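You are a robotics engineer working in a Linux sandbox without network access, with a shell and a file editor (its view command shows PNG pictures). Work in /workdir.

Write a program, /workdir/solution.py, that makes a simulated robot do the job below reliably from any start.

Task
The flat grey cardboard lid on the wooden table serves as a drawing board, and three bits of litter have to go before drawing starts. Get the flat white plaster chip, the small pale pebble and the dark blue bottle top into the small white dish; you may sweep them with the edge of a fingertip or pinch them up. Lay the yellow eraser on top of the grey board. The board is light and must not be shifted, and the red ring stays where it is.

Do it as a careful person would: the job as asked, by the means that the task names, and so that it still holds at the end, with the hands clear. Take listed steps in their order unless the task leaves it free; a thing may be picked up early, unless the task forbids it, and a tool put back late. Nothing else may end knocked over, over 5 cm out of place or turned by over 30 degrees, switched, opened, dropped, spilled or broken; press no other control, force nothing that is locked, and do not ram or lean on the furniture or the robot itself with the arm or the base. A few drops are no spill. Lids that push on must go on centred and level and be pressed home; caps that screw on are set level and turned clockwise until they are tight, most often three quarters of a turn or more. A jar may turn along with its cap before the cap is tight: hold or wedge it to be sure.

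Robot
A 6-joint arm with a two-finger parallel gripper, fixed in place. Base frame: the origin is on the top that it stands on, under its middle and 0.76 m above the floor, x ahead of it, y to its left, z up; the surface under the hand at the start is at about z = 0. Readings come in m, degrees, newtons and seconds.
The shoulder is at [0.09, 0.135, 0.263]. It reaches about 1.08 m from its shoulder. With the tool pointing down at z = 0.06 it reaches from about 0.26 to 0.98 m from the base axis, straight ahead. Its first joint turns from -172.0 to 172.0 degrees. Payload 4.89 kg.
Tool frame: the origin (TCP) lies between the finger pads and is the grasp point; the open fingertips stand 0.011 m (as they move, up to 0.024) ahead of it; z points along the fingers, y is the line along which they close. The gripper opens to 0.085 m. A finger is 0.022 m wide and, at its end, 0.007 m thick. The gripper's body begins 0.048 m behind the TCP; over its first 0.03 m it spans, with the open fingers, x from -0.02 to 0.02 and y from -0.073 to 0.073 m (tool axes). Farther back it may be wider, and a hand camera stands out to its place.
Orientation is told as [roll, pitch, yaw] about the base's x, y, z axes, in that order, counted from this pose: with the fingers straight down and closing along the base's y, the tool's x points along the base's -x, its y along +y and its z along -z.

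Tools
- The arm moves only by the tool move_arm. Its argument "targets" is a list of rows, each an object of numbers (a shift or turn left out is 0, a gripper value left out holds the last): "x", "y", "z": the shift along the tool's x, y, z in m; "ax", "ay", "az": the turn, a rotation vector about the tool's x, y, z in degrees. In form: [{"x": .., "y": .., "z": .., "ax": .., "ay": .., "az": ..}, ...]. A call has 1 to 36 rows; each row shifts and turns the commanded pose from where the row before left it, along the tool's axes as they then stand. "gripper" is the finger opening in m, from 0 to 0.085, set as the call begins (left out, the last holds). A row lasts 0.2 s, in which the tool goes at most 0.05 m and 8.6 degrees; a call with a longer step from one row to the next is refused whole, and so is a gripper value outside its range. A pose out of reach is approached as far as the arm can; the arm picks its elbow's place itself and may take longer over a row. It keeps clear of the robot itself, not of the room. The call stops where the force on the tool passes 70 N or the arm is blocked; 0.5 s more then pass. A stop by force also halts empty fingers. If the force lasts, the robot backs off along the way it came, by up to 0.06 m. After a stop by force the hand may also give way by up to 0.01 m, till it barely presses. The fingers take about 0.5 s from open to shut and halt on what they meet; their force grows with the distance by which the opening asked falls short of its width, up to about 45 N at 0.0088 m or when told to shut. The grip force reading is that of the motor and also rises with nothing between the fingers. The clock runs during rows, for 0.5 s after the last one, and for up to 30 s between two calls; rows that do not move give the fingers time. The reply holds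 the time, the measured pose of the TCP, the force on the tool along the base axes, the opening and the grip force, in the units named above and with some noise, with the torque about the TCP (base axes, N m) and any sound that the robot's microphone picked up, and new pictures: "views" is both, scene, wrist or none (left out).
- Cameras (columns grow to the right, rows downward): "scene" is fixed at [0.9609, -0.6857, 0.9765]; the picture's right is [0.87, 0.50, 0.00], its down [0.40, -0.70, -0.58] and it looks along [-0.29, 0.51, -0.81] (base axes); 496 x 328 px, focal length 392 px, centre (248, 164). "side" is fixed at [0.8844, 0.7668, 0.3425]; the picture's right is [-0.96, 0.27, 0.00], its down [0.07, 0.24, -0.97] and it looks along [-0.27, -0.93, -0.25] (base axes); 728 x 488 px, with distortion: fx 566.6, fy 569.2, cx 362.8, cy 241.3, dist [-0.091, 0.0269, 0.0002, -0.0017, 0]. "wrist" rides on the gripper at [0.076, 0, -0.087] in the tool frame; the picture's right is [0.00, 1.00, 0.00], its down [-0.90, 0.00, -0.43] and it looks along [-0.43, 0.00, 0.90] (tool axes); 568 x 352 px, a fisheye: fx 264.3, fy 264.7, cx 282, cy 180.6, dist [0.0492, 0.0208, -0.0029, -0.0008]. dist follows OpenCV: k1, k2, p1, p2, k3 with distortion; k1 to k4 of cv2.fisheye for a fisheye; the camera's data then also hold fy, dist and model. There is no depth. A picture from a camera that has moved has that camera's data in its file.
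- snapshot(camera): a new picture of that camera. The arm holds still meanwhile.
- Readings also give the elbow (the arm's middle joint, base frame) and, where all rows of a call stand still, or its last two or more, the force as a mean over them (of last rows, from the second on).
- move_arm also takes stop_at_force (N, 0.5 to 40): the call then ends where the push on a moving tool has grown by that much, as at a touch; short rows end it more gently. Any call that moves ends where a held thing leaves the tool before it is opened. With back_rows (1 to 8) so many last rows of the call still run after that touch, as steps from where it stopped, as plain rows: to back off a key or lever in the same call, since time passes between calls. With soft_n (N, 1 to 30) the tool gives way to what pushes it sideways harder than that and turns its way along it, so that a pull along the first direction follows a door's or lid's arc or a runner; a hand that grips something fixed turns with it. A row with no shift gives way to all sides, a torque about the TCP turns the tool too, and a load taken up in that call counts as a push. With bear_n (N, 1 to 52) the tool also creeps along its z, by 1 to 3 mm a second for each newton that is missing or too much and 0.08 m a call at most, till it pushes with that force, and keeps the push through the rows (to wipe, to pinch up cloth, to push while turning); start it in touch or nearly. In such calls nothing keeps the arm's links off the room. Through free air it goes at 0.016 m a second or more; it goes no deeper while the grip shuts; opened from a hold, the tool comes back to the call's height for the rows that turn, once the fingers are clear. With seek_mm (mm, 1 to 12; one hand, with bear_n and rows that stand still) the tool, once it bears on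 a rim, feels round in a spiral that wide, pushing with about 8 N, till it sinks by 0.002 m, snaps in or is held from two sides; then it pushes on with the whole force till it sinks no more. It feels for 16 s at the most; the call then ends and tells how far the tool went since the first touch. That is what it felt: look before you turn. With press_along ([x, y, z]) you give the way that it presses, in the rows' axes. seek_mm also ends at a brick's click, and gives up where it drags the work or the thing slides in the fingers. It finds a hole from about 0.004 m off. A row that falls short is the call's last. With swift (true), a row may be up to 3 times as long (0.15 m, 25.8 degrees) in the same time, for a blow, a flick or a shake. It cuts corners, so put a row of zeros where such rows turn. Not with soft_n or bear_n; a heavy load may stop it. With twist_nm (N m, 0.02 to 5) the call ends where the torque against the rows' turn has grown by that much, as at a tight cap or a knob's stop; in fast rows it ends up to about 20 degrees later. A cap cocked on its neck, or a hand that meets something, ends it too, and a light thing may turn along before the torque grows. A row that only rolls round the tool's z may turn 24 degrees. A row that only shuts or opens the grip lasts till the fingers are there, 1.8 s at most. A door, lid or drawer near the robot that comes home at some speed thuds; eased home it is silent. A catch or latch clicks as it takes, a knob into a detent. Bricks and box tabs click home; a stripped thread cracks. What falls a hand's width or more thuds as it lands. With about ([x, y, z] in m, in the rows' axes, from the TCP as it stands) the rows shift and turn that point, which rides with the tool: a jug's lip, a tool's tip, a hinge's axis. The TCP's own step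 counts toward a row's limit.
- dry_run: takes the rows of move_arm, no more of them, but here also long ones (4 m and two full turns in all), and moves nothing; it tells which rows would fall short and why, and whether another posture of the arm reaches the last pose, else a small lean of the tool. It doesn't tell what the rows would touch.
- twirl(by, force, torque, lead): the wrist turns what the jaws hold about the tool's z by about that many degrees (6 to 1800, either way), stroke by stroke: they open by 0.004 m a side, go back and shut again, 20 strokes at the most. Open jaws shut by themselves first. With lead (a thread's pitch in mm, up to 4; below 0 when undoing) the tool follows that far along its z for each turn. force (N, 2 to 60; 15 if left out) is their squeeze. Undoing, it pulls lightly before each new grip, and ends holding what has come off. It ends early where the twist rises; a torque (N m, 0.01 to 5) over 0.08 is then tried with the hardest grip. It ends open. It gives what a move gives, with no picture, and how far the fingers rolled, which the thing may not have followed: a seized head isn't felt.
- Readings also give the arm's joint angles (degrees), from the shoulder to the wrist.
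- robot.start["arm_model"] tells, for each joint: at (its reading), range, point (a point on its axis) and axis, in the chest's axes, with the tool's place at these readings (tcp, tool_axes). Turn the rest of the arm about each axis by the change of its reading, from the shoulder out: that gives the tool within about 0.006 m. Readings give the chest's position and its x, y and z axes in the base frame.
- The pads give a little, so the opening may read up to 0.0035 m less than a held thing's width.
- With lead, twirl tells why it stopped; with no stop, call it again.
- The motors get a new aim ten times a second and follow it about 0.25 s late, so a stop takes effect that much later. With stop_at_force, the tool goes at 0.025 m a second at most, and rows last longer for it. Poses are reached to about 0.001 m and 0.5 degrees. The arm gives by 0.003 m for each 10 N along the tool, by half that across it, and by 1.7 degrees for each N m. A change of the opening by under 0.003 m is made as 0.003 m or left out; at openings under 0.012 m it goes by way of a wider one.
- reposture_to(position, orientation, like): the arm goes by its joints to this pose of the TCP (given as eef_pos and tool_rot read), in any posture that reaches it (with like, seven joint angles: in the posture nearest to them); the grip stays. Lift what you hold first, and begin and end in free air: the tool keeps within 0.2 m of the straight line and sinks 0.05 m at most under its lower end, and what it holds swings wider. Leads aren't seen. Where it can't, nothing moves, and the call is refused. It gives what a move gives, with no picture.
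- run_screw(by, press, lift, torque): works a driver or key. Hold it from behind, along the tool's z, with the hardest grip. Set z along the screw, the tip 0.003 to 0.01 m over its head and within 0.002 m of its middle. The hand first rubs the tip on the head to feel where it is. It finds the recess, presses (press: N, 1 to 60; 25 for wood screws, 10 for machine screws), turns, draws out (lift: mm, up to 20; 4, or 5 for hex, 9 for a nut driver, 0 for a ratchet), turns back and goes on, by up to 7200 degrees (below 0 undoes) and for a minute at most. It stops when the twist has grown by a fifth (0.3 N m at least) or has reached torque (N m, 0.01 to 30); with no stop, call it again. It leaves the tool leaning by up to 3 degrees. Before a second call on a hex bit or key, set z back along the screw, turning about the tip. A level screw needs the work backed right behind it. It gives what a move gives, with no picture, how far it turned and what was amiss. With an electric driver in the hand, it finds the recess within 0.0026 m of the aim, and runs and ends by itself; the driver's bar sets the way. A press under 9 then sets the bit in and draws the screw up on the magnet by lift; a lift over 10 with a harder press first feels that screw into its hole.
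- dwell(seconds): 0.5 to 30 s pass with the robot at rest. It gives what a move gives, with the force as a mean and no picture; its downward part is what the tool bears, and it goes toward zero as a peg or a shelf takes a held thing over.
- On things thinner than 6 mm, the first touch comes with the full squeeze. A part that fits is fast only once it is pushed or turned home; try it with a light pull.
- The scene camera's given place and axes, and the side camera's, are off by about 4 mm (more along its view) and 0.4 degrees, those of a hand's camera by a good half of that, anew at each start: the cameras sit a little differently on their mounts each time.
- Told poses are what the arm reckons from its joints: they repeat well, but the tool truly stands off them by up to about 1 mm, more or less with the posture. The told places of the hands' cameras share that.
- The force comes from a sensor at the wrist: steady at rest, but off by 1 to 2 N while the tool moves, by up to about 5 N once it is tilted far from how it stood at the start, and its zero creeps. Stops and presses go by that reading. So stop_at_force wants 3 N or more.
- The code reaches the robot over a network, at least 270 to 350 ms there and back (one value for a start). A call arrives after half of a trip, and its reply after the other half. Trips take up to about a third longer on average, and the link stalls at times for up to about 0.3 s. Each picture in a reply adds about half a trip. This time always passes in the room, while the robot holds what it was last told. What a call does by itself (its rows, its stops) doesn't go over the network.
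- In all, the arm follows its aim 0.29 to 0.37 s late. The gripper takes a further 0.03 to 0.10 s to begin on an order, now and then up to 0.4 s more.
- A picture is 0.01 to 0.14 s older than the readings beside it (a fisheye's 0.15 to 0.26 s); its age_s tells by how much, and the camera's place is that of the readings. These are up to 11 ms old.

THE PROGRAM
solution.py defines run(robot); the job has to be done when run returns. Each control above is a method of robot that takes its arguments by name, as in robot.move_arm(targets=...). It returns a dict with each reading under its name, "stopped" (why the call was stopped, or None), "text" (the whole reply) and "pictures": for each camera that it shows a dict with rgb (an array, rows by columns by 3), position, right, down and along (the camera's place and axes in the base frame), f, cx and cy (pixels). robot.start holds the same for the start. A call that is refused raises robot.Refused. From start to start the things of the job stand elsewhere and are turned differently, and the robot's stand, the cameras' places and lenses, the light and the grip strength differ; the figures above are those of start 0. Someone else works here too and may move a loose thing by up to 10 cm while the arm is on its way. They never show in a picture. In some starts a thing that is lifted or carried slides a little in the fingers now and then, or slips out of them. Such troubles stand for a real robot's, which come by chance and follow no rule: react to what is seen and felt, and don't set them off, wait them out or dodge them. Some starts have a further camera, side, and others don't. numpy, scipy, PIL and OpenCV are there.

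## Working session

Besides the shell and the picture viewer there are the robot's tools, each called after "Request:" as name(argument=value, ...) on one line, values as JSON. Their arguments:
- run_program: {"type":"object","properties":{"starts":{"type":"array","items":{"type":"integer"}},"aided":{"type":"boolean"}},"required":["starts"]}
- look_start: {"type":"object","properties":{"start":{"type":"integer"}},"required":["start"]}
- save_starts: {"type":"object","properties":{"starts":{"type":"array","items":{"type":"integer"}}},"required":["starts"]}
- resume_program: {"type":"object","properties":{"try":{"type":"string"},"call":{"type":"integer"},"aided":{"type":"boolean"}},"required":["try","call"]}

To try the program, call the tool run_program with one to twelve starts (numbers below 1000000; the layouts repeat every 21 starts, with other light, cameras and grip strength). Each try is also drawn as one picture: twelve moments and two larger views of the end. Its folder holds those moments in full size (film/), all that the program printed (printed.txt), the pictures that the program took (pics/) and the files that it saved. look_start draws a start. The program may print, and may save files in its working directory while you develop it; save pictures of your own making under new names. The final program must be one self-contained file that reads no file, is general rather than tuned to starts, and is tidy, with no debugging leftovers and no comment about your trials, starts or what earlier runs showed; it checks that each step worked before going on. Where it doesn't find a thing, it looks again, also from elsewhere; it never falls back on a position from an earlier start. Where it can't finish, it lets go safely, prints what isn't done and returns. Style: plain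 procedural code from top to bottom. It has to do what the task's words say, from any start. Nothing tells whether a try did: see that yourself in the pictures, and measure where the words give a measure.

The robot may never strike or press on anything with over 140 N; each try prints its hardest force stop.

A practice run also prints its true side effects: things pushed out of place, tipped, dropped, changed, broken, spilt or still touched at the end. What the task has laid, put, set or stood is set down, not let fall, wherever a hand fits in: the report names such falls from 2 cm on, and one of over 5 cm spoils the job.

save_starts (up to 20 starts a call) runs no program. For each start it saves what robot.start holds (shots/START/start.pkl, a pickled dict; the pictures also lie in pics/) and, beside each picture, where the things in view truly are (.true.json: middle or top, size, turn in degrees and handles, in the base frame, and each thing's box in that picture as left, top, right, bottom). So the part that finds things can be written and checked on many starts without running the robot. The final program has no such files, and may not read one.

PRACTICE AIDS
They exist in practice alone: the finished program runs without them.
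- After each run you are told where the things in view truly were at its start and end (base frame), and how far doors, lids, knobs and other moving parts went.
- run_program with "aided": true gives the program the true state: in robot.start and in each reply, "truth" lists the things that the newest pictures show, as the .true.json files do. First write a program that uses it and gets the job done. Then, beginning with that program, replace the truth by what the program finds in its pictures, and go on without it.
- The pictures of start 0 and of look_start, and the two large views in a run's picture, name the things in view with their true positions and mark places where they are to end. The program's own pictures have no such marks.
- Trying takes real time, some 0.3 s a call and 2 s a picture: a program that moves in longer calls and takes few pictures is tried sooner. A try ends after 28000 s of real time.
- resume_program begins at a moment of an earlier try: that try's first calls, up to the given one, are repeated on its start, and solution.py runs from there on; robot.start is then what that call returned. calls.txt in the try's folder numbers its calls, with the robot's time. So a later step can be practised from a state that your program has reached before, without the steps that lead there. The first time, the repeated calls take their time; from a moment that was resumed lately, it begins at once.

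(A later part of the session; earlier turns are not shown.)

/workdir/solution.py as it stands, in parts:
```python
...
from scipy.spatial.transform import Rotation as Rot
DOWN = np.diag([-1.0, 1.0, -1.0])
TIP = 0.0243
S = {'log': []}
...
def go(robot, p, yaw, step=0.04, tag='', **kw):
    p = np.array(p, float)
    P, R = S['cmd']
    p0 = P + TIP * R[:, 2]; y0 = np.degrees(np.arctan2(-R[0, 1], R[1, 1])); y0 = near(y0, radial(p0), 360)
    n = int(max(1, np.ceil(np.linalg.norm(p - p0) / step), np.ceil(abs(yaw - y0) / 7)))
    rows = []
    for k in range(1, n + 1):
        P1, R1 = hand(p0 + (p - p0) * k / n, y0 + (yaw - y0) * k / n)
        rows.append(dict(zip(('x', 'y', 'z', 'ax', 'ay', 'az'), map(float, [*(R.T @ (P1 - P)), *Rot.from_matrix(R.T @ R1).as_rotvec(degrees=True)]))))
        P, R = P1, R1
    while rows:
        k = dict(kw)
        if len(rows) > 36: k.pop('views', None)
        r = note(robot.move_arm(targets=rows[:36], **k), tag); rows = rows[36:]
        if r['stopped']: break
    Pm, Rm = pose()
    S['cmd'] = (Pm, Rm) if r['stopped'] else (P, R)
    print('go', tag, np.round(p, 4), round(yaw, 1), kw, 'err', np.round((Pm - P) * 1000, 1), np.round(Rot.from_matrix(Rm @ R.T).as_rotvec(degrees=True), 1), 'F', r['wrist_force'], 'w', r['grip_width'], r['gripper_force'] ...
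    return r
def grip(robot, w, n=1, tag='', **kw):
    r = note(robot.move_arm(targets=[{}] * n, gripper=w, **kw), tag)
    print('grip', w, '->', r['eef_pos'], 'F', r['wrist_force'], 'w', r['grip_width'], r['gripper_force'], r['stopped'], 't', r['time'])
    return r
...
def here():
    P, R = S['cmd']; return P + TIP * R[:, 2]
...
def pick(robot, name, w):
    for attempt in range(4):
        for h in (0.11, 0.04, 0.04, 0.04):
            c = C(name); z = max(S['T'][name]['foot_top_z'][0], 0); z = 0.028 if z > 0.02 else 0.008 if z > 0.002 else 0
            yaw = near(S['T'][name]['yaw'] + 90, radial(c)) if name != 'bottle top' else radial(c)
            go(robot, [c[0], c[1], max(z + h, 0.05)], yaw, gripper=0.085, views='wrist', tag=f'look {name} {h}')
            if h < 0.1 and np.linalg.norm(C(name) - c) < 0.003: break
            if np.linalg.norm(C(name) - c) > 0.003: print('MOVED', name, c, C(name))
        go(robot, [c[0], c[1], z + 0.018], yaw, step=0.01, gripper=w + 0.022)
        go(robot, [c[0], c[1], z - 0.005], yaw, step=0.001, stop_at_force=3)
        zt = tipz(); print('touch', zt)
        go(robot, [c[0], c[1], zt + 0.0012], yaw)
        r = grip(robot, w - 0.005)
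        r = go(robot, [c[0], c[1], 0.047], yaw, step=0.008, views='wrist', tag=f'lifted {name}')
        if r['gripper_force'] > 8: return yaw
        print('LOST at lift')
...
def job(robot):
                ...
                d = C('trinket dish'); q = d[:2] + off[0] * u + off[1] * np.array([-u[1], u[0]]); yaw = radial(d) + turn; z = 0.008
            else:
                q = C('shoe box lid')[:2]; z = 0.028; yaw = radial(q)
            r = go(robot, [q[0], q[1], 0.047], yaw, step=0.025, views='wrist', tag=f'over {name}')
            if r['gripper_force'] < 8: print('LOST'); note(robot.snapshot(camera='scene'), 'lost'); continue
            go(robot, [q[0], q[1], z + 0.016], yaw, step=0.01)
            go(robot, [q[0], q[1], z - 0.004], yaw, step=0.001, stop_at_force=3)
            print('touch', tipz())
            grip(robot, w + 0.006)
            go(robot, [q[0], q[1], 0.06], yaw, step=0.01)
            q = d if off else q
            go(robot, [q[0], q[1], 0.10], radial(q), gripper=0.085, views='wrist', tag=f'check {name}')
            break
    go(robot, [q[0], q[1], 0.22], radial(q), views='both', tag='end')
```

Request:
run_program(starts=[0,1,3,4,5,19], aided=true)

```text
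start 0: the program ran to its end; ended at 150 s after 62 calls; force stops 0; side effects: none; picture: runs/010_start0/film.png
truly, at the start (base frame, m): plaster chip middle [0.834, 0.068, 0.031], turned 76.0 degrees; trinket dish middle [0.388, -0.142, 0.012], turned -163.0 degrees; pebble middle [0.93, 0.032, 0.032], turned 76.0 degrees; bottle top middle [0.856, -0.052, 0.034], turned 76.0 degrees; eraser middle [0.662, -0.502, 0.005], turned 34.0 degrees; shoe box lid middle [0.866, -0.013, 0.014], turned 76.0 degrees
truly, at the end (base frame, m): plaster chip middle [0.385, -0.149, 0.011], turned 69.0 degrees; trinket dish middle [0.388, -0.136, 0.012], turned -158.0 degrees; pebble middle [0.38, -0.12, 0.012], turned 157.0 degrees; bottle top middle [0.404, -0.129, 0.014], turned 56.0 degrees; eraser middle [0.867, -0.013, 0.033], turned 89.0 degrees; shoe box lid middle [0.866, -0.013, 0.014], turned 76.0 degrees
0.1  t 113.2
go check bottle top [ 0.385 -0.139  0.1  ] -23.2 {'gripper': 0.085, 'views': 'wrist'} err [-0.4  0.6 -0.5] [-0.  -0.1  0.2] F [-0.5, -0.6, -0.1] w 0.0853 0.1  t 114.6
go  [ 0.385 -0.139  0.12 ] -23.2 {} err [-0.4  0.7 -0.9] [-0.  -0.1  0.1] F [0.0, -0.7, -0.2] w 0.0853 0.1  t 115.8
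go look eraser 0.11 [ 0.662 -0.502  0.11 ] -56.0 {'gripper': 0.085, 'views': 'wrist'} err [0.8 0.8 0.2] [-0.1  0.2  0.1] F [-0.2, -0.6, 0.0] w 0.0853 0.0  t 119.2
go look eraser 0.04 [ 0.662 -0.502  0.05 ] -56.0 {'gripper': 0.085, 'views': 'wrist'} err [ 0.8  0.7 -0.2] [-0.2 -0.   0.2] F [0.4, -0.4, 0.1] w 0.0853 0.1  t 120.6
go  [ 0.662 -0.502  0.018] -56.0 {'gripper': 0.039999999999999994} err [0.8 0.9 0.1] [0.2 0.3 0.2] F [-0.6, -0.1, 0.3] w 0.0403 0.1  t 122.4
go  [ 0.662 -0.502 -0.005] -56.0 {'stop_at_force': 3} err [0.9 0.9 2.4] [0.1 0.2 0.2] F [-0.1, 0.1, 1.3] w 0.0403 0.0 stopped in row 23: the force on the tool changed by as much as was asked; the commanded pose now lies on the row's line, as far along as the tool got t 127.9
touch -0.0009022333966993215
go  [ 6.62e-01 -5.02e-01  3.00e-04] -56.0 {} err [0.  0.3 0.2] [-0.3 -0.1  0.2] F [-0.1, -0.3, 0.2] w 0.0403 0.1  t 129.0
grip 0.012999999999999998 -> [0.6621, -0.5017, 0.0247] F [0.0, -0.1, -0.1] w 0.0172 16.5 None t 130.3
go lifted eraser [ 0.662 -0.502  0.047] -56.0 {'views': 'wrist'} err [-0.7  0.3  0.3] [-0.  -0.5 -0.3] F [0.1, -0.4, -0.3] w 0.0172 16.5  t 132.4
go over eraser [ 0.866 -0.013  0.047] -0.9 {'views': 'wrist'} err [ 0.4  0.1 -0.2] [-0.  -0.2 -0.4] F [-0.4, -0.4, 0.2] w 0.0172 16.1  t 137.9
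go  [ 0.866 -0.013  0.044] -0.9 {} err [ 0.2 -0.4  0. ] [-0.  -0.3 -0.5] F [0.4, -0.2, 0.3] w 0.0172 16.4  t 139.1
go  [ 0.866 -0.013  0.024] -0.9 {'stop_at_force': 3} err [ 0.5 -0.1  4. ] [-0.  -0.3 -0.5] F [0.3, -0.2, 0.5] w 0.0172 16.6 stopped in row 19: the force on the tool changed by as much as was asked; the commanded pose now lies on the row's line, as far along as the tool got t 143.7
touch 0.027883960722419165
grip 0.024 -> [0.8665, -0.0131, 0.0523] F [-0.1, -0.2, 0.4] w 0.0244 0.1 None t 145.0
go  [ 0.866 -0.013  0.06 ] -0.9 {} err [ 0.5 -0.2  0.6] [-0.  -0.3  0. ] F [0.0, -0.2, 0.2] w 0.0244 0.0  t 146.7
go check eraser [ 0.866 -0.013  0.1  ] -0.9 {'gripper': 0.085, 'views': 'wrist'} err [-0.1 -0.1  0.3] [-0.2 -0.1  0.3] F [0.0, -0.4, 0.3] w 0.0853 0.1  t 148.0
go end [ 0.866 -0.013  0.22 ] -0.9 {'views': 'both'} err [ 0.  -0.1 -0.4] [-0.2 -0.1  0.3] F [-0.1, -0.2, 0.0] w 0.0853 0.1  t 149.7

start 1: the program ran to its end; ended at 152 s after 62 calls; force stops 0; side effects: none; picture: runs/010_start1/film.png
truly, at the start (base frame, m): plaster chip middle [0.508, -0.268, 0.031], turned 33.0 degrees; trinket dish middle [0.909, -0.258, 0.012], turned -115.0 degrees; pebble middle [0.553, -0.36, 0.032], turned 33.0 degrees; bottle top middle [0.442, -0.371, 0.034], turned 33.0 degrees; eraser middle [0.509, 0.117, 0.005], turned 127.0 degrees; shoe box lid middle [0.476, -0.349, 0.014], turned 33.0 degrees; curtain ring middle [0.65, 0.047, 0.005], turned 0.0 degrees
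truly, at the end (base frame, m): plaster chip middle [0.906, -0.267, 0.011], turned 75.0 degrees; trinket dish middle [0.908, -0.253, 0.012], turned -111.0 degrees; pebble middle [0.897, -0.237, 0.012], turned 163.0 degrees; bottle top middle [0.923, -0.245, 0.014], turned 62.0 degrees; eraser middle [0.476, -0.348, 0.033], turned 50.0 degrees; shoe box lid middle [0.476, -0.349, 0.014], turned 33.0 degrees
, -0.3] w 0.0343 0.1  t 114.7
go check bottle top [ 0.906 -0.256  0.1  ] -16.8 {'gripper': 0.085, 'views': 'wrist'} err [ 0.3  0.3 -0.2] [-0.2 -0.   0. ] F [-0.1, -0.1, -0.4] w 0.0852 0.0  t 116.6
go  [ 0.906 -0.256  0.12 ] -16.8 {} err [ 0.   0.5 -1.3] [-0.2 -0.   0. ] F [-0.3, -0.2, -0.2] w 0.0852 0.0  t 117.9
go look eraser 0.11 [0.509 0.117 0.11 ] 37.0 {'gripper': 0.085, 'views': 'wrist'} err [-1.3 -0.6 -1.7] [-0.2 -0.2  0.1] F [0.2, -1.0, -0.1] w 0.0852 0.1  t 121.6
go look eraser 0.04 [0.509 0.117 0.05 ] 37.0 {'gripper': 0.085, 'views': 'wrist'} err [-1.  -1.  -1.7] [-0.3 -0.1  0.2] F [0.0, -0.3, 0.0] w 0.0852 0.1  t 123.2
go  [0.509 0.117 0.018] 37.0 {'gripper': 0.039999999999999994} err [-1.1 -0.9 -1.2] [-0.3 -0.2  0.2] F [0.1, -0.2, 0.4] w 0.0399 0.0  t 125.1
go  [ 0.509  0.117 -0.005] 37.0 {'stop_at_force': 3} err [-1.  -1.   2.9] [-0.2 -0.2  0.2] F [0.0, -0.1, 1.0] w 0.0399 0.0 stopped in row 21: the force on the tool changed by as much as was asked; the commanded pose now lies on the row's line, as far along as the tool got t 130.1
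touch -0.0004544062359874215
go  [0.509  0.117  0.0007] 37.0 {} err [ 0.9  0.2 -0. ] [0.1 0.1 0.2] F [-0.2, -0.4, -0.4] w 0.0399 0.1  t 131.3
grip 0.012999999999999998 -> [0.5097, 0.1171, 0.0252] F [-0.1, -0.4, -0.5] w 0.0172 12.8 None t 132.8
go lifted eraser [0.509 0.117 0.047] 37.0 {'views': 'wrist'} err [ 0.2  0.3 -0.8] [ 0.1  0.1 -0.2] F [0.5, -0.3, -0.6] w 0.0172 12.7  t 134.9
go over eraser [ 0.476 -0.349  0.047] -40.0 {'views': 'wrist'} err [ 0.   0.2 -2. ] [ 0.1 -0.2 -0.2] F [-0.2, 0.2, -0.4] w 0.0172 13.3  t 139.9
go  [ 0.476 -0.349  0.044] -40.0 {} err [ 0.4  0.5 -2. ] [ 0.  -0.1 -0.1] F [-0.7, 0.2, -0.1] w 0.0172 13.8  t 141.2
go  [ 0.476 -0.349  0.024] -40.0 {'stop_at_force': 3} err [0.5 0.2 3.7] [ 0.  -0.1 -0.1] F [0.0, -0.1, 0.2] w 0.0172 12.6 stopped in row 18: the force on the tool changed by as much as was asked; the commanded pose now lies on the row's line, as far along as the tool got t 145.7
touch 0.027583700405258912
grip 0.024 -> [0.4765, -0.3488, 0.052] F [-0.2, -0.1, 0.3] w 0.0236 0.1 None t 147.1
go  [ 0.476 -0.349  0.06 ] -40.0 {} err [-0.3  0.   0.3] [0.4 0.  0.4] F [-0.6, 0.1, -0.3] w 0.0236 0.1  t 148.8
go check eraser [ 0.476 -0.349  0.1  ] -40.0 {'gripper': 0.085, 'views': 'wrist'} err [-0.1  0.   0.2] [0.4 0.  0.4] F [-0.3, -0.5, -0.3] w 0.0852 0.0  t 150.1
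go end [ 0.476 -0.349  0.22 ] -40.0 {'views': 'both'} err [0.1 0.  0.9] [0.3 0.1 0.4] F [0.3, -0.1, -0.5] w 0.0852 0.0  t 151.8

start 3: the program ran to its end; ended at 147 s after 62 calls; force stops 0; side effects: none; picture: runs/010_start3/film.png
truly, at the start (base frame, m): plaster chip middle [0.545, -0.426, 0.031], turned 23.0 degrees; trinket dish middle [0.64, -0.696, 0.012], turned -33.0 degrees; pebble middle [0.575, -0.524, 0.032], turned 23.0 degrees; bottle top middle [0.464, -0.516, 0.034], turned 23.0 degrees; eraser middle [0.64, -0.049, 0.005], turned 134.0 degrees; shoe box lid middle [0.501, -0.5, 0.014], turned 23.0 degrees
truly, at the end (base frame, m): plaster chip middle [0.634, -0.701, 0.011], turned 46.0 degrees; trinket dish middle [0.643, -0.689, 0.012], turned -27.0 degrees; pebble middle [0.641, -0.672, 0.012], turned 133.0 degrees; bottle top middle [0.659, -0.69, 0.014], turned 24.0 degrees; eraser middle [0.499, -0.5, 0.033], turned 41.0 degrees; shoe box lid middle [0.501, -0.5, 0.014], turned 23.0 degrees; curtain ring middle [0.713, -0.302, 0.005], turned -45.0 degrees
0.0  t 109.5
go check bottle top [ 0.639 -0.691  0.1  ] -50.0 {'gripper': 0.085, 'views': 'wrist'} err [-0.2  0.8 -0.7] [-0.1  0.   0.1] F [-0.2, 0.0, -0.3] w 0.0851 0.1  t 111.0
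go  [ 0.639 -0.691  0.12 ] -50.0 {} err [0.  1.1 0. ] [-0.1  0.   0.1] F [-0.1, -0.1, -0.2] w 0.0851 0.0  t 112.3
go look eraser 0.11 [ 0.64  -0.049  0.11 ] 44.0 {'gripper': 0.085, 'views': 'wrist'} err [ 0.7  0.8 -2.3] [-0.6  0.1  0.1] F [0.1, -0.2, -0.3] w 0.0851 0.0  t 116.7
go look eraser 0.04 [ 0.64  -0.049  0.05 ] 44.0 {'gripper': 0.085, 'views': 'wrist'} err [ 0.4  0.1 -2.4] [-0.4  0.1  0.1] F [0.3, 0.4, -0.3] w 0.0851 0.1  t 118.3
go  [ 0.64  -0.049  0.018] 44.0 {'gripper': 0.039999999999999994} err [ 0.1  0.3 -2.2] [-0.4  0.1  0.1] F [-0.3, -0.2, -0.3] w 0.04 0.1  t 120.3
go  [ 0.64  -0.049 -0.005] 44.0 {'stop_at_force': 3} err [ 0.4 -0.2  3.1] [-0.4  0.1  0.1] F [-0.4, -0.1, 0.7] w 0.04 0.2 stopped in row 20: the force on the tool changed by as much as was asked; the commanded pose now lies on the row's line, as far along as the tool got t 125.2
touch -0.00024102127275922244
go  [ 0.64  -0.049  0.001] 44.0 {} err [-0.1  0.7 -0.1] [ 0.2 -0.1  0.1] F [-0.2, 0.0, -0.3] w 0.04 0.1  t 126.4
grip 0.012999999999999998 -> [0.64, -0.0483, 0.0254] F [-0.2, 0.2, 0.0] w 0.0173 13.3 None t 127.9
go lifted eraser [ 0.64  -0.049  0.047] 44.0 {'views': 'wrist'} err [-0.3  0.3  0.4] [ 0.2 -0.1  0.1] F [-0.6, 0.0, -0.6] w 0.0173 14.7  t 130.1
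go over eraser [ 0.501 -0.5    0.047] -48.6 {'views': 'wrist'} err [-1.4  0.6 -1.9] [ 0.3 -0.  -0. ] F [-0.3, 0.3, -0.5] w 0.0173 14.4  t 135.1
go  [ 0.501 -0.5    0.044] -48.6 {} err [-1.6  0.3 -1.8] [ 0.3 -0.  -0. ] F [-0.3, 0.0, -0.1] w 0.0173 14.4  t 136.4
go  [ 0.501 -0.5    0.024] -48.6 {'stop_at_force': 3} err [-1.2  0.3  7.4] [ 0.3 -0.  -0. ] F [-0.1, 0.0, 0.1] w 0.0173 14.6 stopped in row 13: the force on the tool changed by as much as was asked; the commanded pose now lies on the row's line, as far along as the tool got t 139.9
touch 0.03128664491418766
grip 0.024 -> [0.4998, -0.4998, 0.0556] F [0.1, 0.0, -0.4] w 0.0244 0.2 None t 141.3
go  [ 0.501 -0.5    0.06 ] -48.6 {} err [-0.2  0.   0.3] [-0.1 -0.2 -0. ] F [0.2, -0.1, -0.7] w 0.0244 0.1  t 143.0
go check eraser [ 0.501 -0.5    0.1  ] -48.6 {'gripper': 0.085, 'views': 'wrist'} err [-0.2 -0.2 -0.3] [-0.2 -0.3 -0. ] F [0.0, -0.3, -1.0] w 0.0849 0.1  t 144.4
go end [ 0.501 -0.5    0.22 ] -48.6 {'views': 'both'} err [-0.4 -0.1  0.5] [-0.2 -0.3 -0. ] F [0.0, 0.0, -0.8] w 0.0849 0.2  t 146.2

start 4: the program ran to its end; ended at 156 s after 62 calls; force stops 0; side effects: none; picture: runs/010_start4/film.png
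truly, at the start (base frame, m): plaster chip middle [0.337, -0.234, 0.031], turned 92.0 degrees; trinket dish middle [0.759, -0.572, 0.012], turned -101.0 degrees; pebble middle [0.439, -0.243, 0.032], turned 92.0 degrees; bottle top middle [0.391, -0.343, 0.034], turned 92.0 degrees; eraser middle [0.748, -0.083, 0.005], turned 84.0 degrees; shoe box lid middle [0.39, -0.303, 0.014], turned 92.0 degrees
truly, at the end (base frame, m): plaster chip middle [0.753, -0.579, 0.011], turned 52.0 degrees; trinket dish middle [0.76, -0.568, 0.012], turned -98.0 degrees; pebble middle [0.755, -0.551, 0.012], turned 141.0 degrees; bottle top middle [0.775, -0.566, 0.014], turned 100.0 degrees; eraser middle [0.39, -0.303, 0.033], turned 48.0 degrees; shoe box lid middle [0.39, -0.303, 0.014], turned 92.0 degrees; curtain ring middle [0.698, -0.287, 0.005], turned -45.0 degrees
.3  0.  -0.1] F [0.7, 0.2, -0.2] w 0.0337 0.1  t 118.7
go check bottle top [ 0.757 -0.569  0.1  ] -39.2 {'gripper': 0.085, 'views': 'wrist'} err [ 0.1  0.2 -0.6] [ 0.2 -0.  -0.2] F [0.6, 0.7, -0.2] w 0.0851 0.1  t 120.7
go  [ 0.757 -0.569  0.12 ] -39.2 {} err [ 0.2  0.4 -0.5] [ 0.2 -0.1 -0.2] F [0.5, -0.1, -0.3] w 0.0851 0.0  t 122.0
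go look eraser 0.11 [ 0.748 -0.083  0.11 ] -6.0 {'gripper': 0.085, 'views': 'wrist'} err [0.3 1.  0.2] [-0.  -0.2 -0.2] F [0.3, -0.4, -0.3] w 0.0851 0.1  t 125.8
go look eraser 0.04 [ 0.748 -0.083  0.05 ] -6.0 {'gripper': 0.085, 'views': 'wrist'} err [0.2 0.1 0.5] [ 0.1 -0.2 -0.2] F [0.6, 0.1, 0.3] w 0.0851 0.2  t 127.3
go  [ 0.748 -0.083  0.018] -6.0 {'gripper': 0.039999999999999994} err [0.3 0.2 0.2] [ 0.1 -0.2  0.1] F [0.1, 0.0, 0.7] w 0.0403 0.1  t 129.2
go  [ 0.748 -0.083 -0.005] -6.0 {'stop_at_force': 3} err [0.5 0.7 3.1] [-0.  -0.2  0.1] F [0.4, 0.0, 1.1] w 0.0407 0.2 stopped in row 23: the force on the tool changed by as much as was asked; the commanded pose now lies on the row's line, as far along as the tool got t 134.6
touch -0.0001491875501872901
go  [ 0.748  -0.083   0.0011] -6.0 {} err [-0.4 -0.1 -0.3] [ 0.1 -0.2  0.1] F [0.4, 0.2, 0.1] w 0.0407 0.1  t 135.8
grip 0.012999999999999998 -> [0.7477, -0.0831, 0.0253] F [1.0, -0.2, 0.2] w 0.017 16.8 None t 137.2
go lifted eraser [ 0.748 -0.083  0.047] -6.0 {'views': 'wrist'} err [-0.5  0.   0.1] [0.3 0.2 0.1] F [0.6, -0.1, -0.3] w 0.017 17.0  t 139.4
go over eraser [ 0.39  -0.303  0.047] -42.6 {'views': 'wrist'} err [-0.6  0.2  0.4] [0.1 0.  0.1] F [0.7, 0.2, 0.0] w 0.017 16.3  t 143.9
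go  [ 0.39  -0.303  0.044] -42.6 {} err [-0.8  0.2  0.2] [ 0.  0. -0.] F [0.7, -0.4, 0.4] w 0.017 16.5  t 145.2
go  [ 0.39  -0.303  0.024] -42.6 {'stop_at_force': 3} err [-0.9  0.3  4.9] [ 0.  0. -0.] F [0.6, 0.1, 0.0] w 0.017 16.9 stopped in row 19: the force on the tool changed by as much as was asked; the commanded pose now lies on the row's line, as far along as the tool got t 149.8
touch 0.028778314200991976
grip 0.024 -> [0.3891, -0.3027, 0.0531] F [0.7, 0.1, 0.0] w 0.0244 0.2 None t 151.2
go  [ 0.39  -0.303  0.06 ] -42.6 {} err [0.3 0.1 0.5] [ 0.  0. -0.] F [0.9, -0.3, -0.7] w 0.0244 0.1  t 153.0
go check eraser [ 0.39  -0.303  0.1  ] -42.6 {'gripper': 0.085, 'views': 'wrist'} err [ 0.6 -0.1  0.2] [ 0.  0. -0.] F [0.6, 0.3, -0.9] w 0.0851 0.1  t 154.4
go end [ 0.39  -0.303  0.22 ] -42.6 {'views': 'both'} err [ 0.7 -0.1  0. ] [ 0.  0. -0.] F [0.6, -0.1, -0.5] w 0.0851 0.1  t 156.1

start 5: the program ran to its end; ended at 150 s after 62 calls; force stops 0; side effects: none; picture: runs/010_start5/film.png
truly, at the start (base frame, m): plaster chip middle [0.808, -0.047, 0.031], turned 74.0 degrees; trinket dish middle [0.54, 0.146, 0.012], turned 94.0 degrees; pebble middle [0.903, -0.086, 0.032], turned 74.0 degrees; bottle top middle [0.826, -0.167, 0.034], turned 74.0 degrees; eraser middle [0.513, -0.312, 0.005], turned 114.0 degrees; shoe box lid middle [0.837, -0.129, 0.014], turned 74.0 degrees; curtain ring middle [0.516, -0.149, 0.005], turned 135.0 degrees
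truly, at the end (base frame, m): plaster chip middle [0.54, 0.139, 0.011], turned 112.0 degrees; trinket dish middle [0.536, 0.151, 0.012], turned 102.0 degrees; pebble middle [0.519, 0.156, 0.012], turned -161.0 degrees; bottle top middle [0.542, 0.166, 0.014], turned 105.0 degrees; eraser middle [0.836, -0.128, 0.033], turned 81.0 degrees; shoe box lid middle [0.837, -0.129, 0.014], turned 74.0 degrees; curtain ring middle [0.516, -0.149, 0.005], turned 135.0 degrees
.  0.1] F [0.1, 0.1, -0.4] w 0.034 0.0  t 113.2
go check bottle top [0.535 0.147 0.1  ] 17.2 {'gripper': 0.085, 'views': 'wrist'} err [-0.5  0.9 -0.5] [0.  0.  0.1] F [0.0, 0.2, -0.5] w 0.0852 0.0  t 115.2
go  [0.535 0.147 0.12 ] 17.2 {} err [-0.4  1.  -0.5] [0.  0.  0.1] F [-0.2, 0.1, -0.6] w 0.0852 0.1  t 116.5
go look eraser 0.11 [ 0.513 -0.312  0.11 ] 24.0 {'gripper': 0.085, 'views': 'wrist'} err [0.9 0.8 1.4] [-0.1 -0.  -0. ] F [-0.2, 0.3, -0.3] w 0.0852 0.1  t 119.9
go look eraser 0.04 [ 0.513 -0.312  0.05 ] 24.0 {'gripper': 0.085, 'views': 'wrist'} err [1.  0.7 1.3] [-0.2  0.   0. ] F [0.1, 0.1, 0.1] w 0.0852 0.1  t 121.4
go  [ 0.513 -0.312  0.018] 24.0 {'gripper': 0.039999999999999994} err [0.7 1.1 1.6] [-0.3 -0.   0. ] F [0.2, -0.3, 0.2] w 0.0404 0.0  t 123.3
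go  [ 0.513 -0.312 -0.005] 24.0 {'stop_at_force': 3} err [0.8 0.9 3.2] [-0.2 -0.1  0. ] F [-0.2, -0.2, 0.7] w 0.0408 0.0 stopped in row 23: the force on the tool changed by as much as was asked; the commanded pose now lies on the row's line, as far along as the tool got t 128.8
touch -3.579701621544626e-05
go  [ 0.513  -0.312   0.0012] 24.0 {} err [0.3 0.3 0.2] [-0.3 -0.   0. ] F [0.0, 0.0, -0.5] w 0.0408 0.1  t 130.0
grip 0.012999999999999998 -> [0.5135, -0.3119, 0.0257] F [0.1, 0.1, -0.4] w 0.0172 10.4 None t 131.4
go lifted eraser [ 0.513 -0.312  0.047] 24.0 {'views': 'wrist'} err [ 0.   0.2 -0.4] [ 0.   0.2 -0. ] F [0.2, 0.1, -1.0] w 0.0172 10.4  t 133.5
go over eraser [ 0.837 -0.129  0.047] -9.4 {'views': 'wrist'} err [-0.5  1.2 -0.5] [-0.   0.4  0.3] F [-0.2, -0.3, -0.3] w 0.0172 10.6  t 137.7
go  [ 0.837 -0.129  0.044] -9.4 {} err [-0.6  1.  -0.5] [-0.1  0.3  0.3] F [0.1, -0.1, -0.1] w 0.0172 10.9  t 139.0
go  [ 0.837 -0.129  0.024] -9.4 {'stop_at_force': 3} err [-0.4  0.9  4.8] [0.  0.3 0.3] F [0.2, 0.2, 0.2] w 0.0172 10.3 stopped in row 17: the force on the tool changed by as much as was asked; the commanded pose now lies on the row's line, as far along as the tool got t 143.2
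touch 0.02868396072241917
grip 0.024 -> [0.8367, -0.1281, 0.0532] F [0.2, 0.0, 0.4] w 0.0236 0.0 None t 145.1
go  [ 0.837 -0.129  0.06 ] -9.4 {} err [ 0.2  0.2 -0.1] [-0.  -0.2 -0.2] F [0.0, 0.2, -0.7] w 0.0236 0.1  t 146.9
go check eraser [ 0.837 -0.129  0.1  ] -9.4 {'gripper': 0.085, 'views': 'wrist'} err [-0.4 -0.5  0.9] [-0.  -0.3 -0.2] F [0.2, 0.0, -0.4] w 0.0852 0.1  t 148.2
go end [ 0.837 -0.129  0.22 ] -9.4 {'views': 'both'} err [-0.6 -0.4  0.4] [-0.  -0.2 -0.2] F [0.1, 0.0, -0.8] w 0.0852 0.0  t 150.0

start 19: the program ran to its end; ended at 155 s after 62 calls; force stops 0; side effects: none; picture: runs/010_start19/film.png
truly, at the start (base frame, m): plaster chip middle [0.412, -0.3, 0.031], turned -56.0 degrees; trinket dish middle [0.675, -0.692, 0.012], turned -128.0 degrees; pebble middle [0.321, -0.347, 0.032], turned -56.0 degrees; bottle top middle [0.308, -0.236, 0.034], turned -56.0 degrees; eraser middle [0.43, -0.078, 0.005], turned 66.0 degrees; shoe box lid middle [0.33, -0.269, 0.014], turned -56.0 degrees; curtain ring middle [0.732, -0.322, 0.005], turned -45.0 degrees
truly, at the end (base frame, m): plaster chip middle [0.668, -0.696, 0.011], turned -134.0 degrees; trinket dish middle [0.677, -0.687, 0.012], turned -123.0 degrees; pebble middle [0.678, -0.671, 0.012], turned -46.0 degrees; bottle top middle [0.693, -0.687, 0.014], turned -57.0 degrees; eraser middle [0.329, -0.271, 0.033], turned 45.0 degrees; shoe box lid middle [0.33, -0.27, 0.014], turned -56.0 degrees
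, -0.3, 1.1] w 0.0341 0.0  t 117.2
go check bottle top [ 0.673 -0.688  0.1  ] -48.3 {'gripper': 0.085, 'views': 'wrist'} err [ 0.4  0.1 -0.1] [ 0.1 -0.3  0.3] F [-0.4, -0.5, 0.4] w 0.0853 0.2  t 118.6
go  [ 0.673 -0.688  0.12 ] -48.3 {} err [ 0.2  0.2 -1.2] [ 0.2 -0.3  0.3] F [0.1, 0.5, 0.6] w 0.0853 0.0  t 120.0
go look eraser 0.11 [ 0.43  -0.078  0.11 ] -24.0 {'gripper': 0.085, 'views': 'wrist'} err [-3.1 -0.6  2.4] [ 0.2 -0.2  0.3] F [0.4, 0.6, 1.1] w 0.0853 0.0  t 124.6
go look eraser 0.04 [ 0.43  -0.078  0.05 ] -24.0 {'gripper': 0.085, 'views': 'wrist'} err [-2.8  0.   1.7] [ 0.3 -0.   0.2] F [-0.1, 0.0, 1.4] w 0.0853 0.0  t 126.1
go  [ 0.43  -0.078  0.018] -24.0 {'gripper': 0.039999999999999994} err [-2.1 -0.4  1.7] [ 0.3 -0.1  0.2] F [0.4, 0.1, 0.9] w 0.0403 0.1  t 128.2
go  [ 0.43  -0.078 -0.005] -24.0 {'stop_at_force': 3} err [-2.   0.   3.2] [ 0.3 -0.1  0.2] F [0.0, -0.5, 1.1] w 0.0403 0.1 stopped in row 24: the force on the tool changed by as much as was asked; the commanded pose now lies on the row's line, as far along as the tool got t 133.9
touch -0.00010209569531984333
go  [ 0.43   -0.078   0.0011] -24.0 {} err [-0.5 -0.4  0.1] [ 0.3 -0.1  0.2] F [0.0, 0.2, 1.3] w 0.0403 0.0  t 135.2
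grip 0.012999999999999998 -> [0.4294, -0.0783, 0.0255] F [-0.2, 0.6, 1.5] w 0.0172 11.9 None t 136.5
go lifted eraser [ 0.43  -0.078  0.047] -24.0 {'views': 'wrist'} err [-0.4 -0.4  0.6] [0.  0.3 0.2] F [-0.1, 0.8, 0.0] w 0.0172 11.7  t 138.7
go over eraser [ 0.33  -0.27   0.047] -45.0 {'views': 'wrist'} err [-0.6  0.  -0.1] [ 0.1  0.2 -0.1] F [0.3, 0.0, 1.1] w 0.0172 11.6  t 141.7
go  [ 0.33  -0.27   0.044] -45.0 {} err [-0.3 -0.2  0.2] [ 0.1  0.2 -0.1] F [0.5, 0.3, 0.9] w 0.0172 12.4  t 143.1
go  [ 0.33  -0.27   0.024] -45.0 {'stop_at_force': 3} err [-0.4 -0.2  4.8] [ 0.1  0.2 -0.1] F [-0.3, 0.5, 1.7] w 0.0172 12.3 stopped in row 19: the force on the tool changed by as much as was asked; the commanded pose now lies on the row's line, as far along as the tool got t 147.8
touch 0.02868381196973998
grip 0.024 -> [0.3296, -0.2702, 0.053] F [-0.1, 0.5, 1.3] w 0.0244 0.0 None t 149.2
go  [ 0.33 -0.27  0.06] -45.0 {} err [0.2 0.6 0.1] [-0.4 -0.1 -0.1] F [0.2, 0.1, 1.4] w 0.0244 0.0  t 151.1
go check eraser [ 0.33 -0.27  0.1 ] -45.0 {'gripper': 0.085, 'views': 'wrist'} err [0.4 0.3 0.4] [-0.4 -0.1 -0.1] F [0.2, 0.7, 0.5] w 0.0853 0.0  t 153.1
go end [ 0.33 -0.27  0.22] -45.0 {'views': 'both'} err [0.  0.5 0.1] [-0.4 -0.1 -0.1] F [0.3, -0.1, 0.6] w 0.0853 0.1  t 154.8
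```

```bash
cd /workdir; for d in runs/010_*; do echo $d; grep -E "MOVED|LOST" $d/printed.txt; grep -E "^touch" $d/printed.txt | awk '{printf "%.4f ", $2}'; echo; grep -E "^grip" $d/printed.txt | sed -E 's/.* w ([0-9.]+) ([0-9.]+).*/\1:\2/' | tr '\n' ' '; echo; done; ls runs/010_start0
cat > dev/logm.py <<'E'
import sys,pickle,numpy as np,cv2,glob,re
def load(d):
    L=pickle.load(open(d+'/log.pkl','rb'))
    for e in L:
        for p in e['r']['pictures'].values(): p['rgb']=cv2.imdecode(p['rgb'],1)
    return L
if __name__=='__main__':
    pat=sys.argv[1]; ims=[]
    for d in sys.argv[3:]:
        for k,e in enumerate(load(d)):
            if re.search(pat,e['tag']) and 'wrist' in e['r']['pictures']:
                im=e['r']['pictures']['wrist']['rgb'][:,:,::-1].copy(); cv2.putText(im,d[-8:]+f' {k} '+e['tag'],(5,20),0,0.6,(0,255,0),2); ims.append(im)
    n=3
    while len(ims)%n: ims.append(np.zeros_like(ims[0]))
    cv2.imwrite(sys.argv[2],np.vstack([np.hstack(ims[k:k+n]) for k in range(0,len(ims),n)]))
E
python3 - <<'E'
import sys; sys.path.insert(0,'dev')
from logm import *
for d in sorted(glob.glob('runs/010_*')):
    print(d,[(e['tag'],e['T']['trinket dish']['centre'][:2]) for e in load(d) if e['tag'].startswith(('check','dish')) and 'eraser' not in e['tag']])
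E
python3 dev/logm.py '^board|check bottle|carry bottle|look eraser 0.04' dev/m1.png runs/010_start0 runs/010_start3 runs/010_start19
```

```text
runs/010_start0
0.0270 0.0086 0.0269 0.0101 0.0271 0.0143 -0.0009 0.0279 
0.0187:17.2 0.0247:0.0 0.0151:17.4 0.0216:0.0 0.0276:17.7 0.0335:0.1 0.0172:16.5 0.0244:0.1 
runs/010_start1
0.0272 0.0079 0.0270 0.0094 0.0273 0.0129 -0.0005 0.0276 
0.0189:20.5 0.0248:0.1 0.0148:20.9 0.0224:0.0 0.0275:20.0 0.0343:0.0 0.0172:12.8 0.0236:0.1 
runs/010_start19
0.0279 0.0101 0.0279 0.0120 0.0280 0.0144 -0.0001 0.0287 
0.0187:17.9 0.0247:0.0 0.0151:17.5 0.0221:0.0 0.0276:17.6 0.0341:0.1 0.0172:11.9 0.0244:0.0 
runs/010_start3
0.0276 0.0085 0.0274 0.0094 0.0278 0.0134 -0.0002 0.0313 
0.0189:18.0 0.0248:0.0 0.0156:17.1 0.0221:0.1 0.0269:17.9 0.0345:0.1 0.0173:13.3 0.0244:0.2 
runs/010_start4
0.0279 0.0089 0.0277 0.0103 0.0277 0.0144 -0.0001 0.0288 
0.0189:17.1 0.0248:0.0 0.0152:19.0 0.0218:0.0 0.0281:17.6 0.0337:0.1 0.017:16.8 0.0244:0.2 
runs/010_start5
0.0277 0.0099 0.0280 0.0086 0.0277 0.0137 -0.0000 0.0287 
0.0188:21.8 0.0248:0.1 0.0148:22.2 0.0224:0.1 0.028:20.8 0.034:0.0 0.0172:10.4 0.0236:0.0 
calls.txt
film
film.png
log.pkl
pics
printed.txt
solution.py
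runs/010_start0 [('dish', [0.388, -0.142]), ('check plaster chip', [0.388, -0.142]), ('check pebble', [0.385, -0.139]), ('check bottle top', [0.388, -0.136])]
runs/010_start1 [('dish', [0.909, -0.258]), ('check plaster chip', [0.908, -0.259]), ('check pebble', [0.906, -0.256]), ('check bottle top', [0.908, -0.253])]
runs/010_start19 [('dish', [0.675, -0.692]), ('check plaster chip', [0.675, -0.692]), ('check pebble', [0.673, -0.688]), ('check bottle top', [0.677, -0.687])]
runs/010_start3 [('dish', [0.64, -0.696]), ('check plaster chip', [0.639, -0.696]), ('check pebble', [0.639, -0.691]), ('check bottle top', [0.643, -0.689])]
runs/010_start4 [('dish', [0.759, -0.572]), ('check plaster chip', [0.758, -0.573]), ('check pebble', [0.757, -0.569]), ('check bottle top', [0.76, -0.568])]
runs/010_start5 [('dish', [0.54, 0.146]), ('check plaster chip', [0.54, 0.146]), ('check pebble', [0.535, 0.147]), ('check bottle top', [0.536, 0.151])]
```

View /workdir/dev/m1.png

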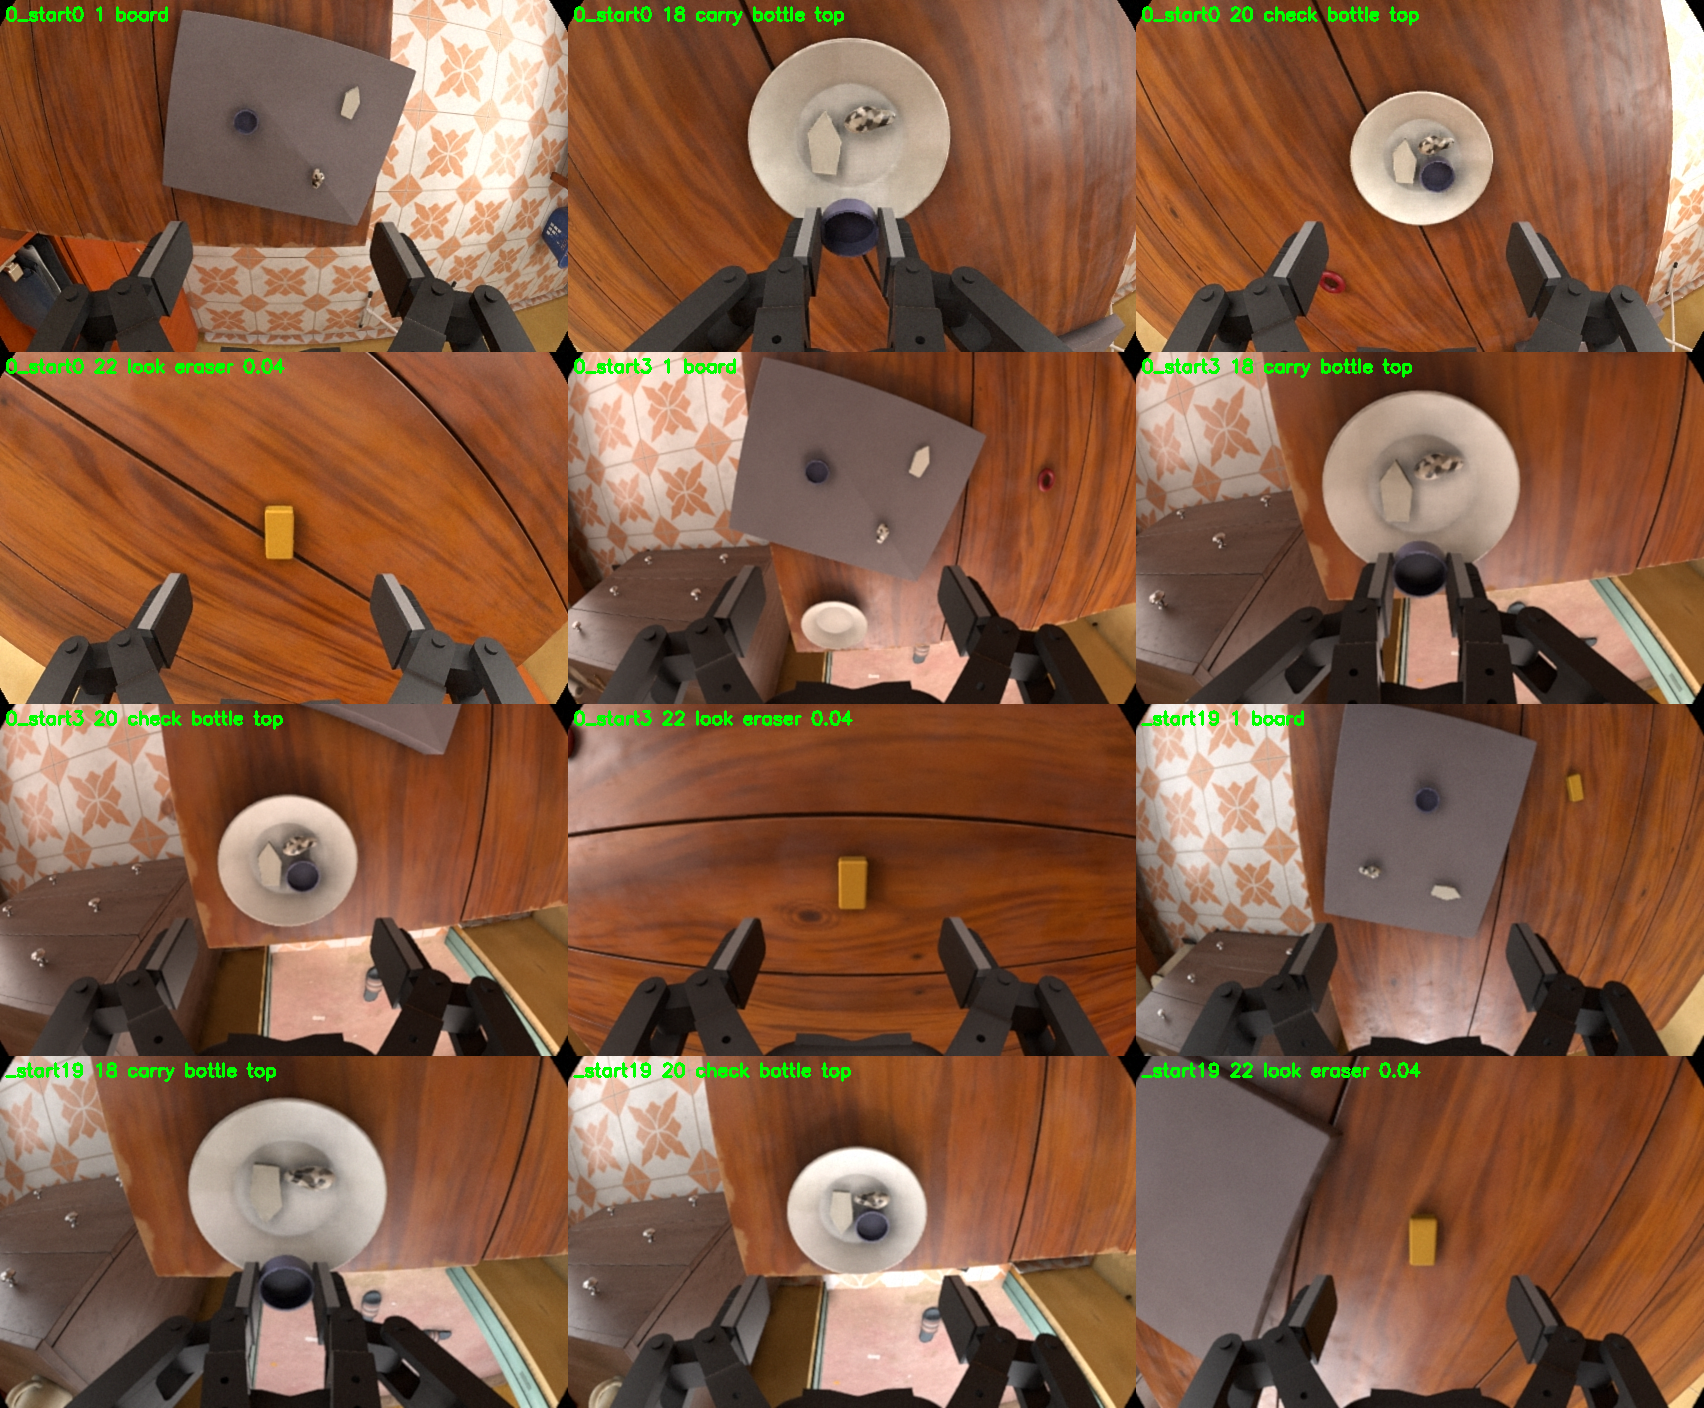

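```bash
cd /workdir; python3 - <<'E'
s=open('solution.py').read()
s=s.replace("DOWN = np.diag","import builtins\ndef print(*a):\n    with open('dbg.txt','a') as f: builtins.print(*a,file=f)\n    if str(a[0]).startswith(('MOVED','LOST')): builtins.print(*a, S['r']['time'], S['r']['stopped'])\nDOWN = np.diag",1)
s=s.replace("S['cmd'] = (Pm, Rm) if r['stopped'] else (P, R)","S['cmd'] = (Pm, Rm)")
s=s.replace("zt + 0.0012]","zt + {'pebble': 0.0025, 'bottle top': 0.004, 'eraser': 0.002}.get(name, 0.0012)]")
s=s.replace("            grip(robot, w + 0.006)","            p = here(); go(robot, p + [0, 0, 0.002], yaw)\n            grip(robot, S['r']['grip_width'] + 0.005)")
open('solution.py','w').write(s)
E
cp solution.py dev/aided1.py
```

```text
(no output)
```

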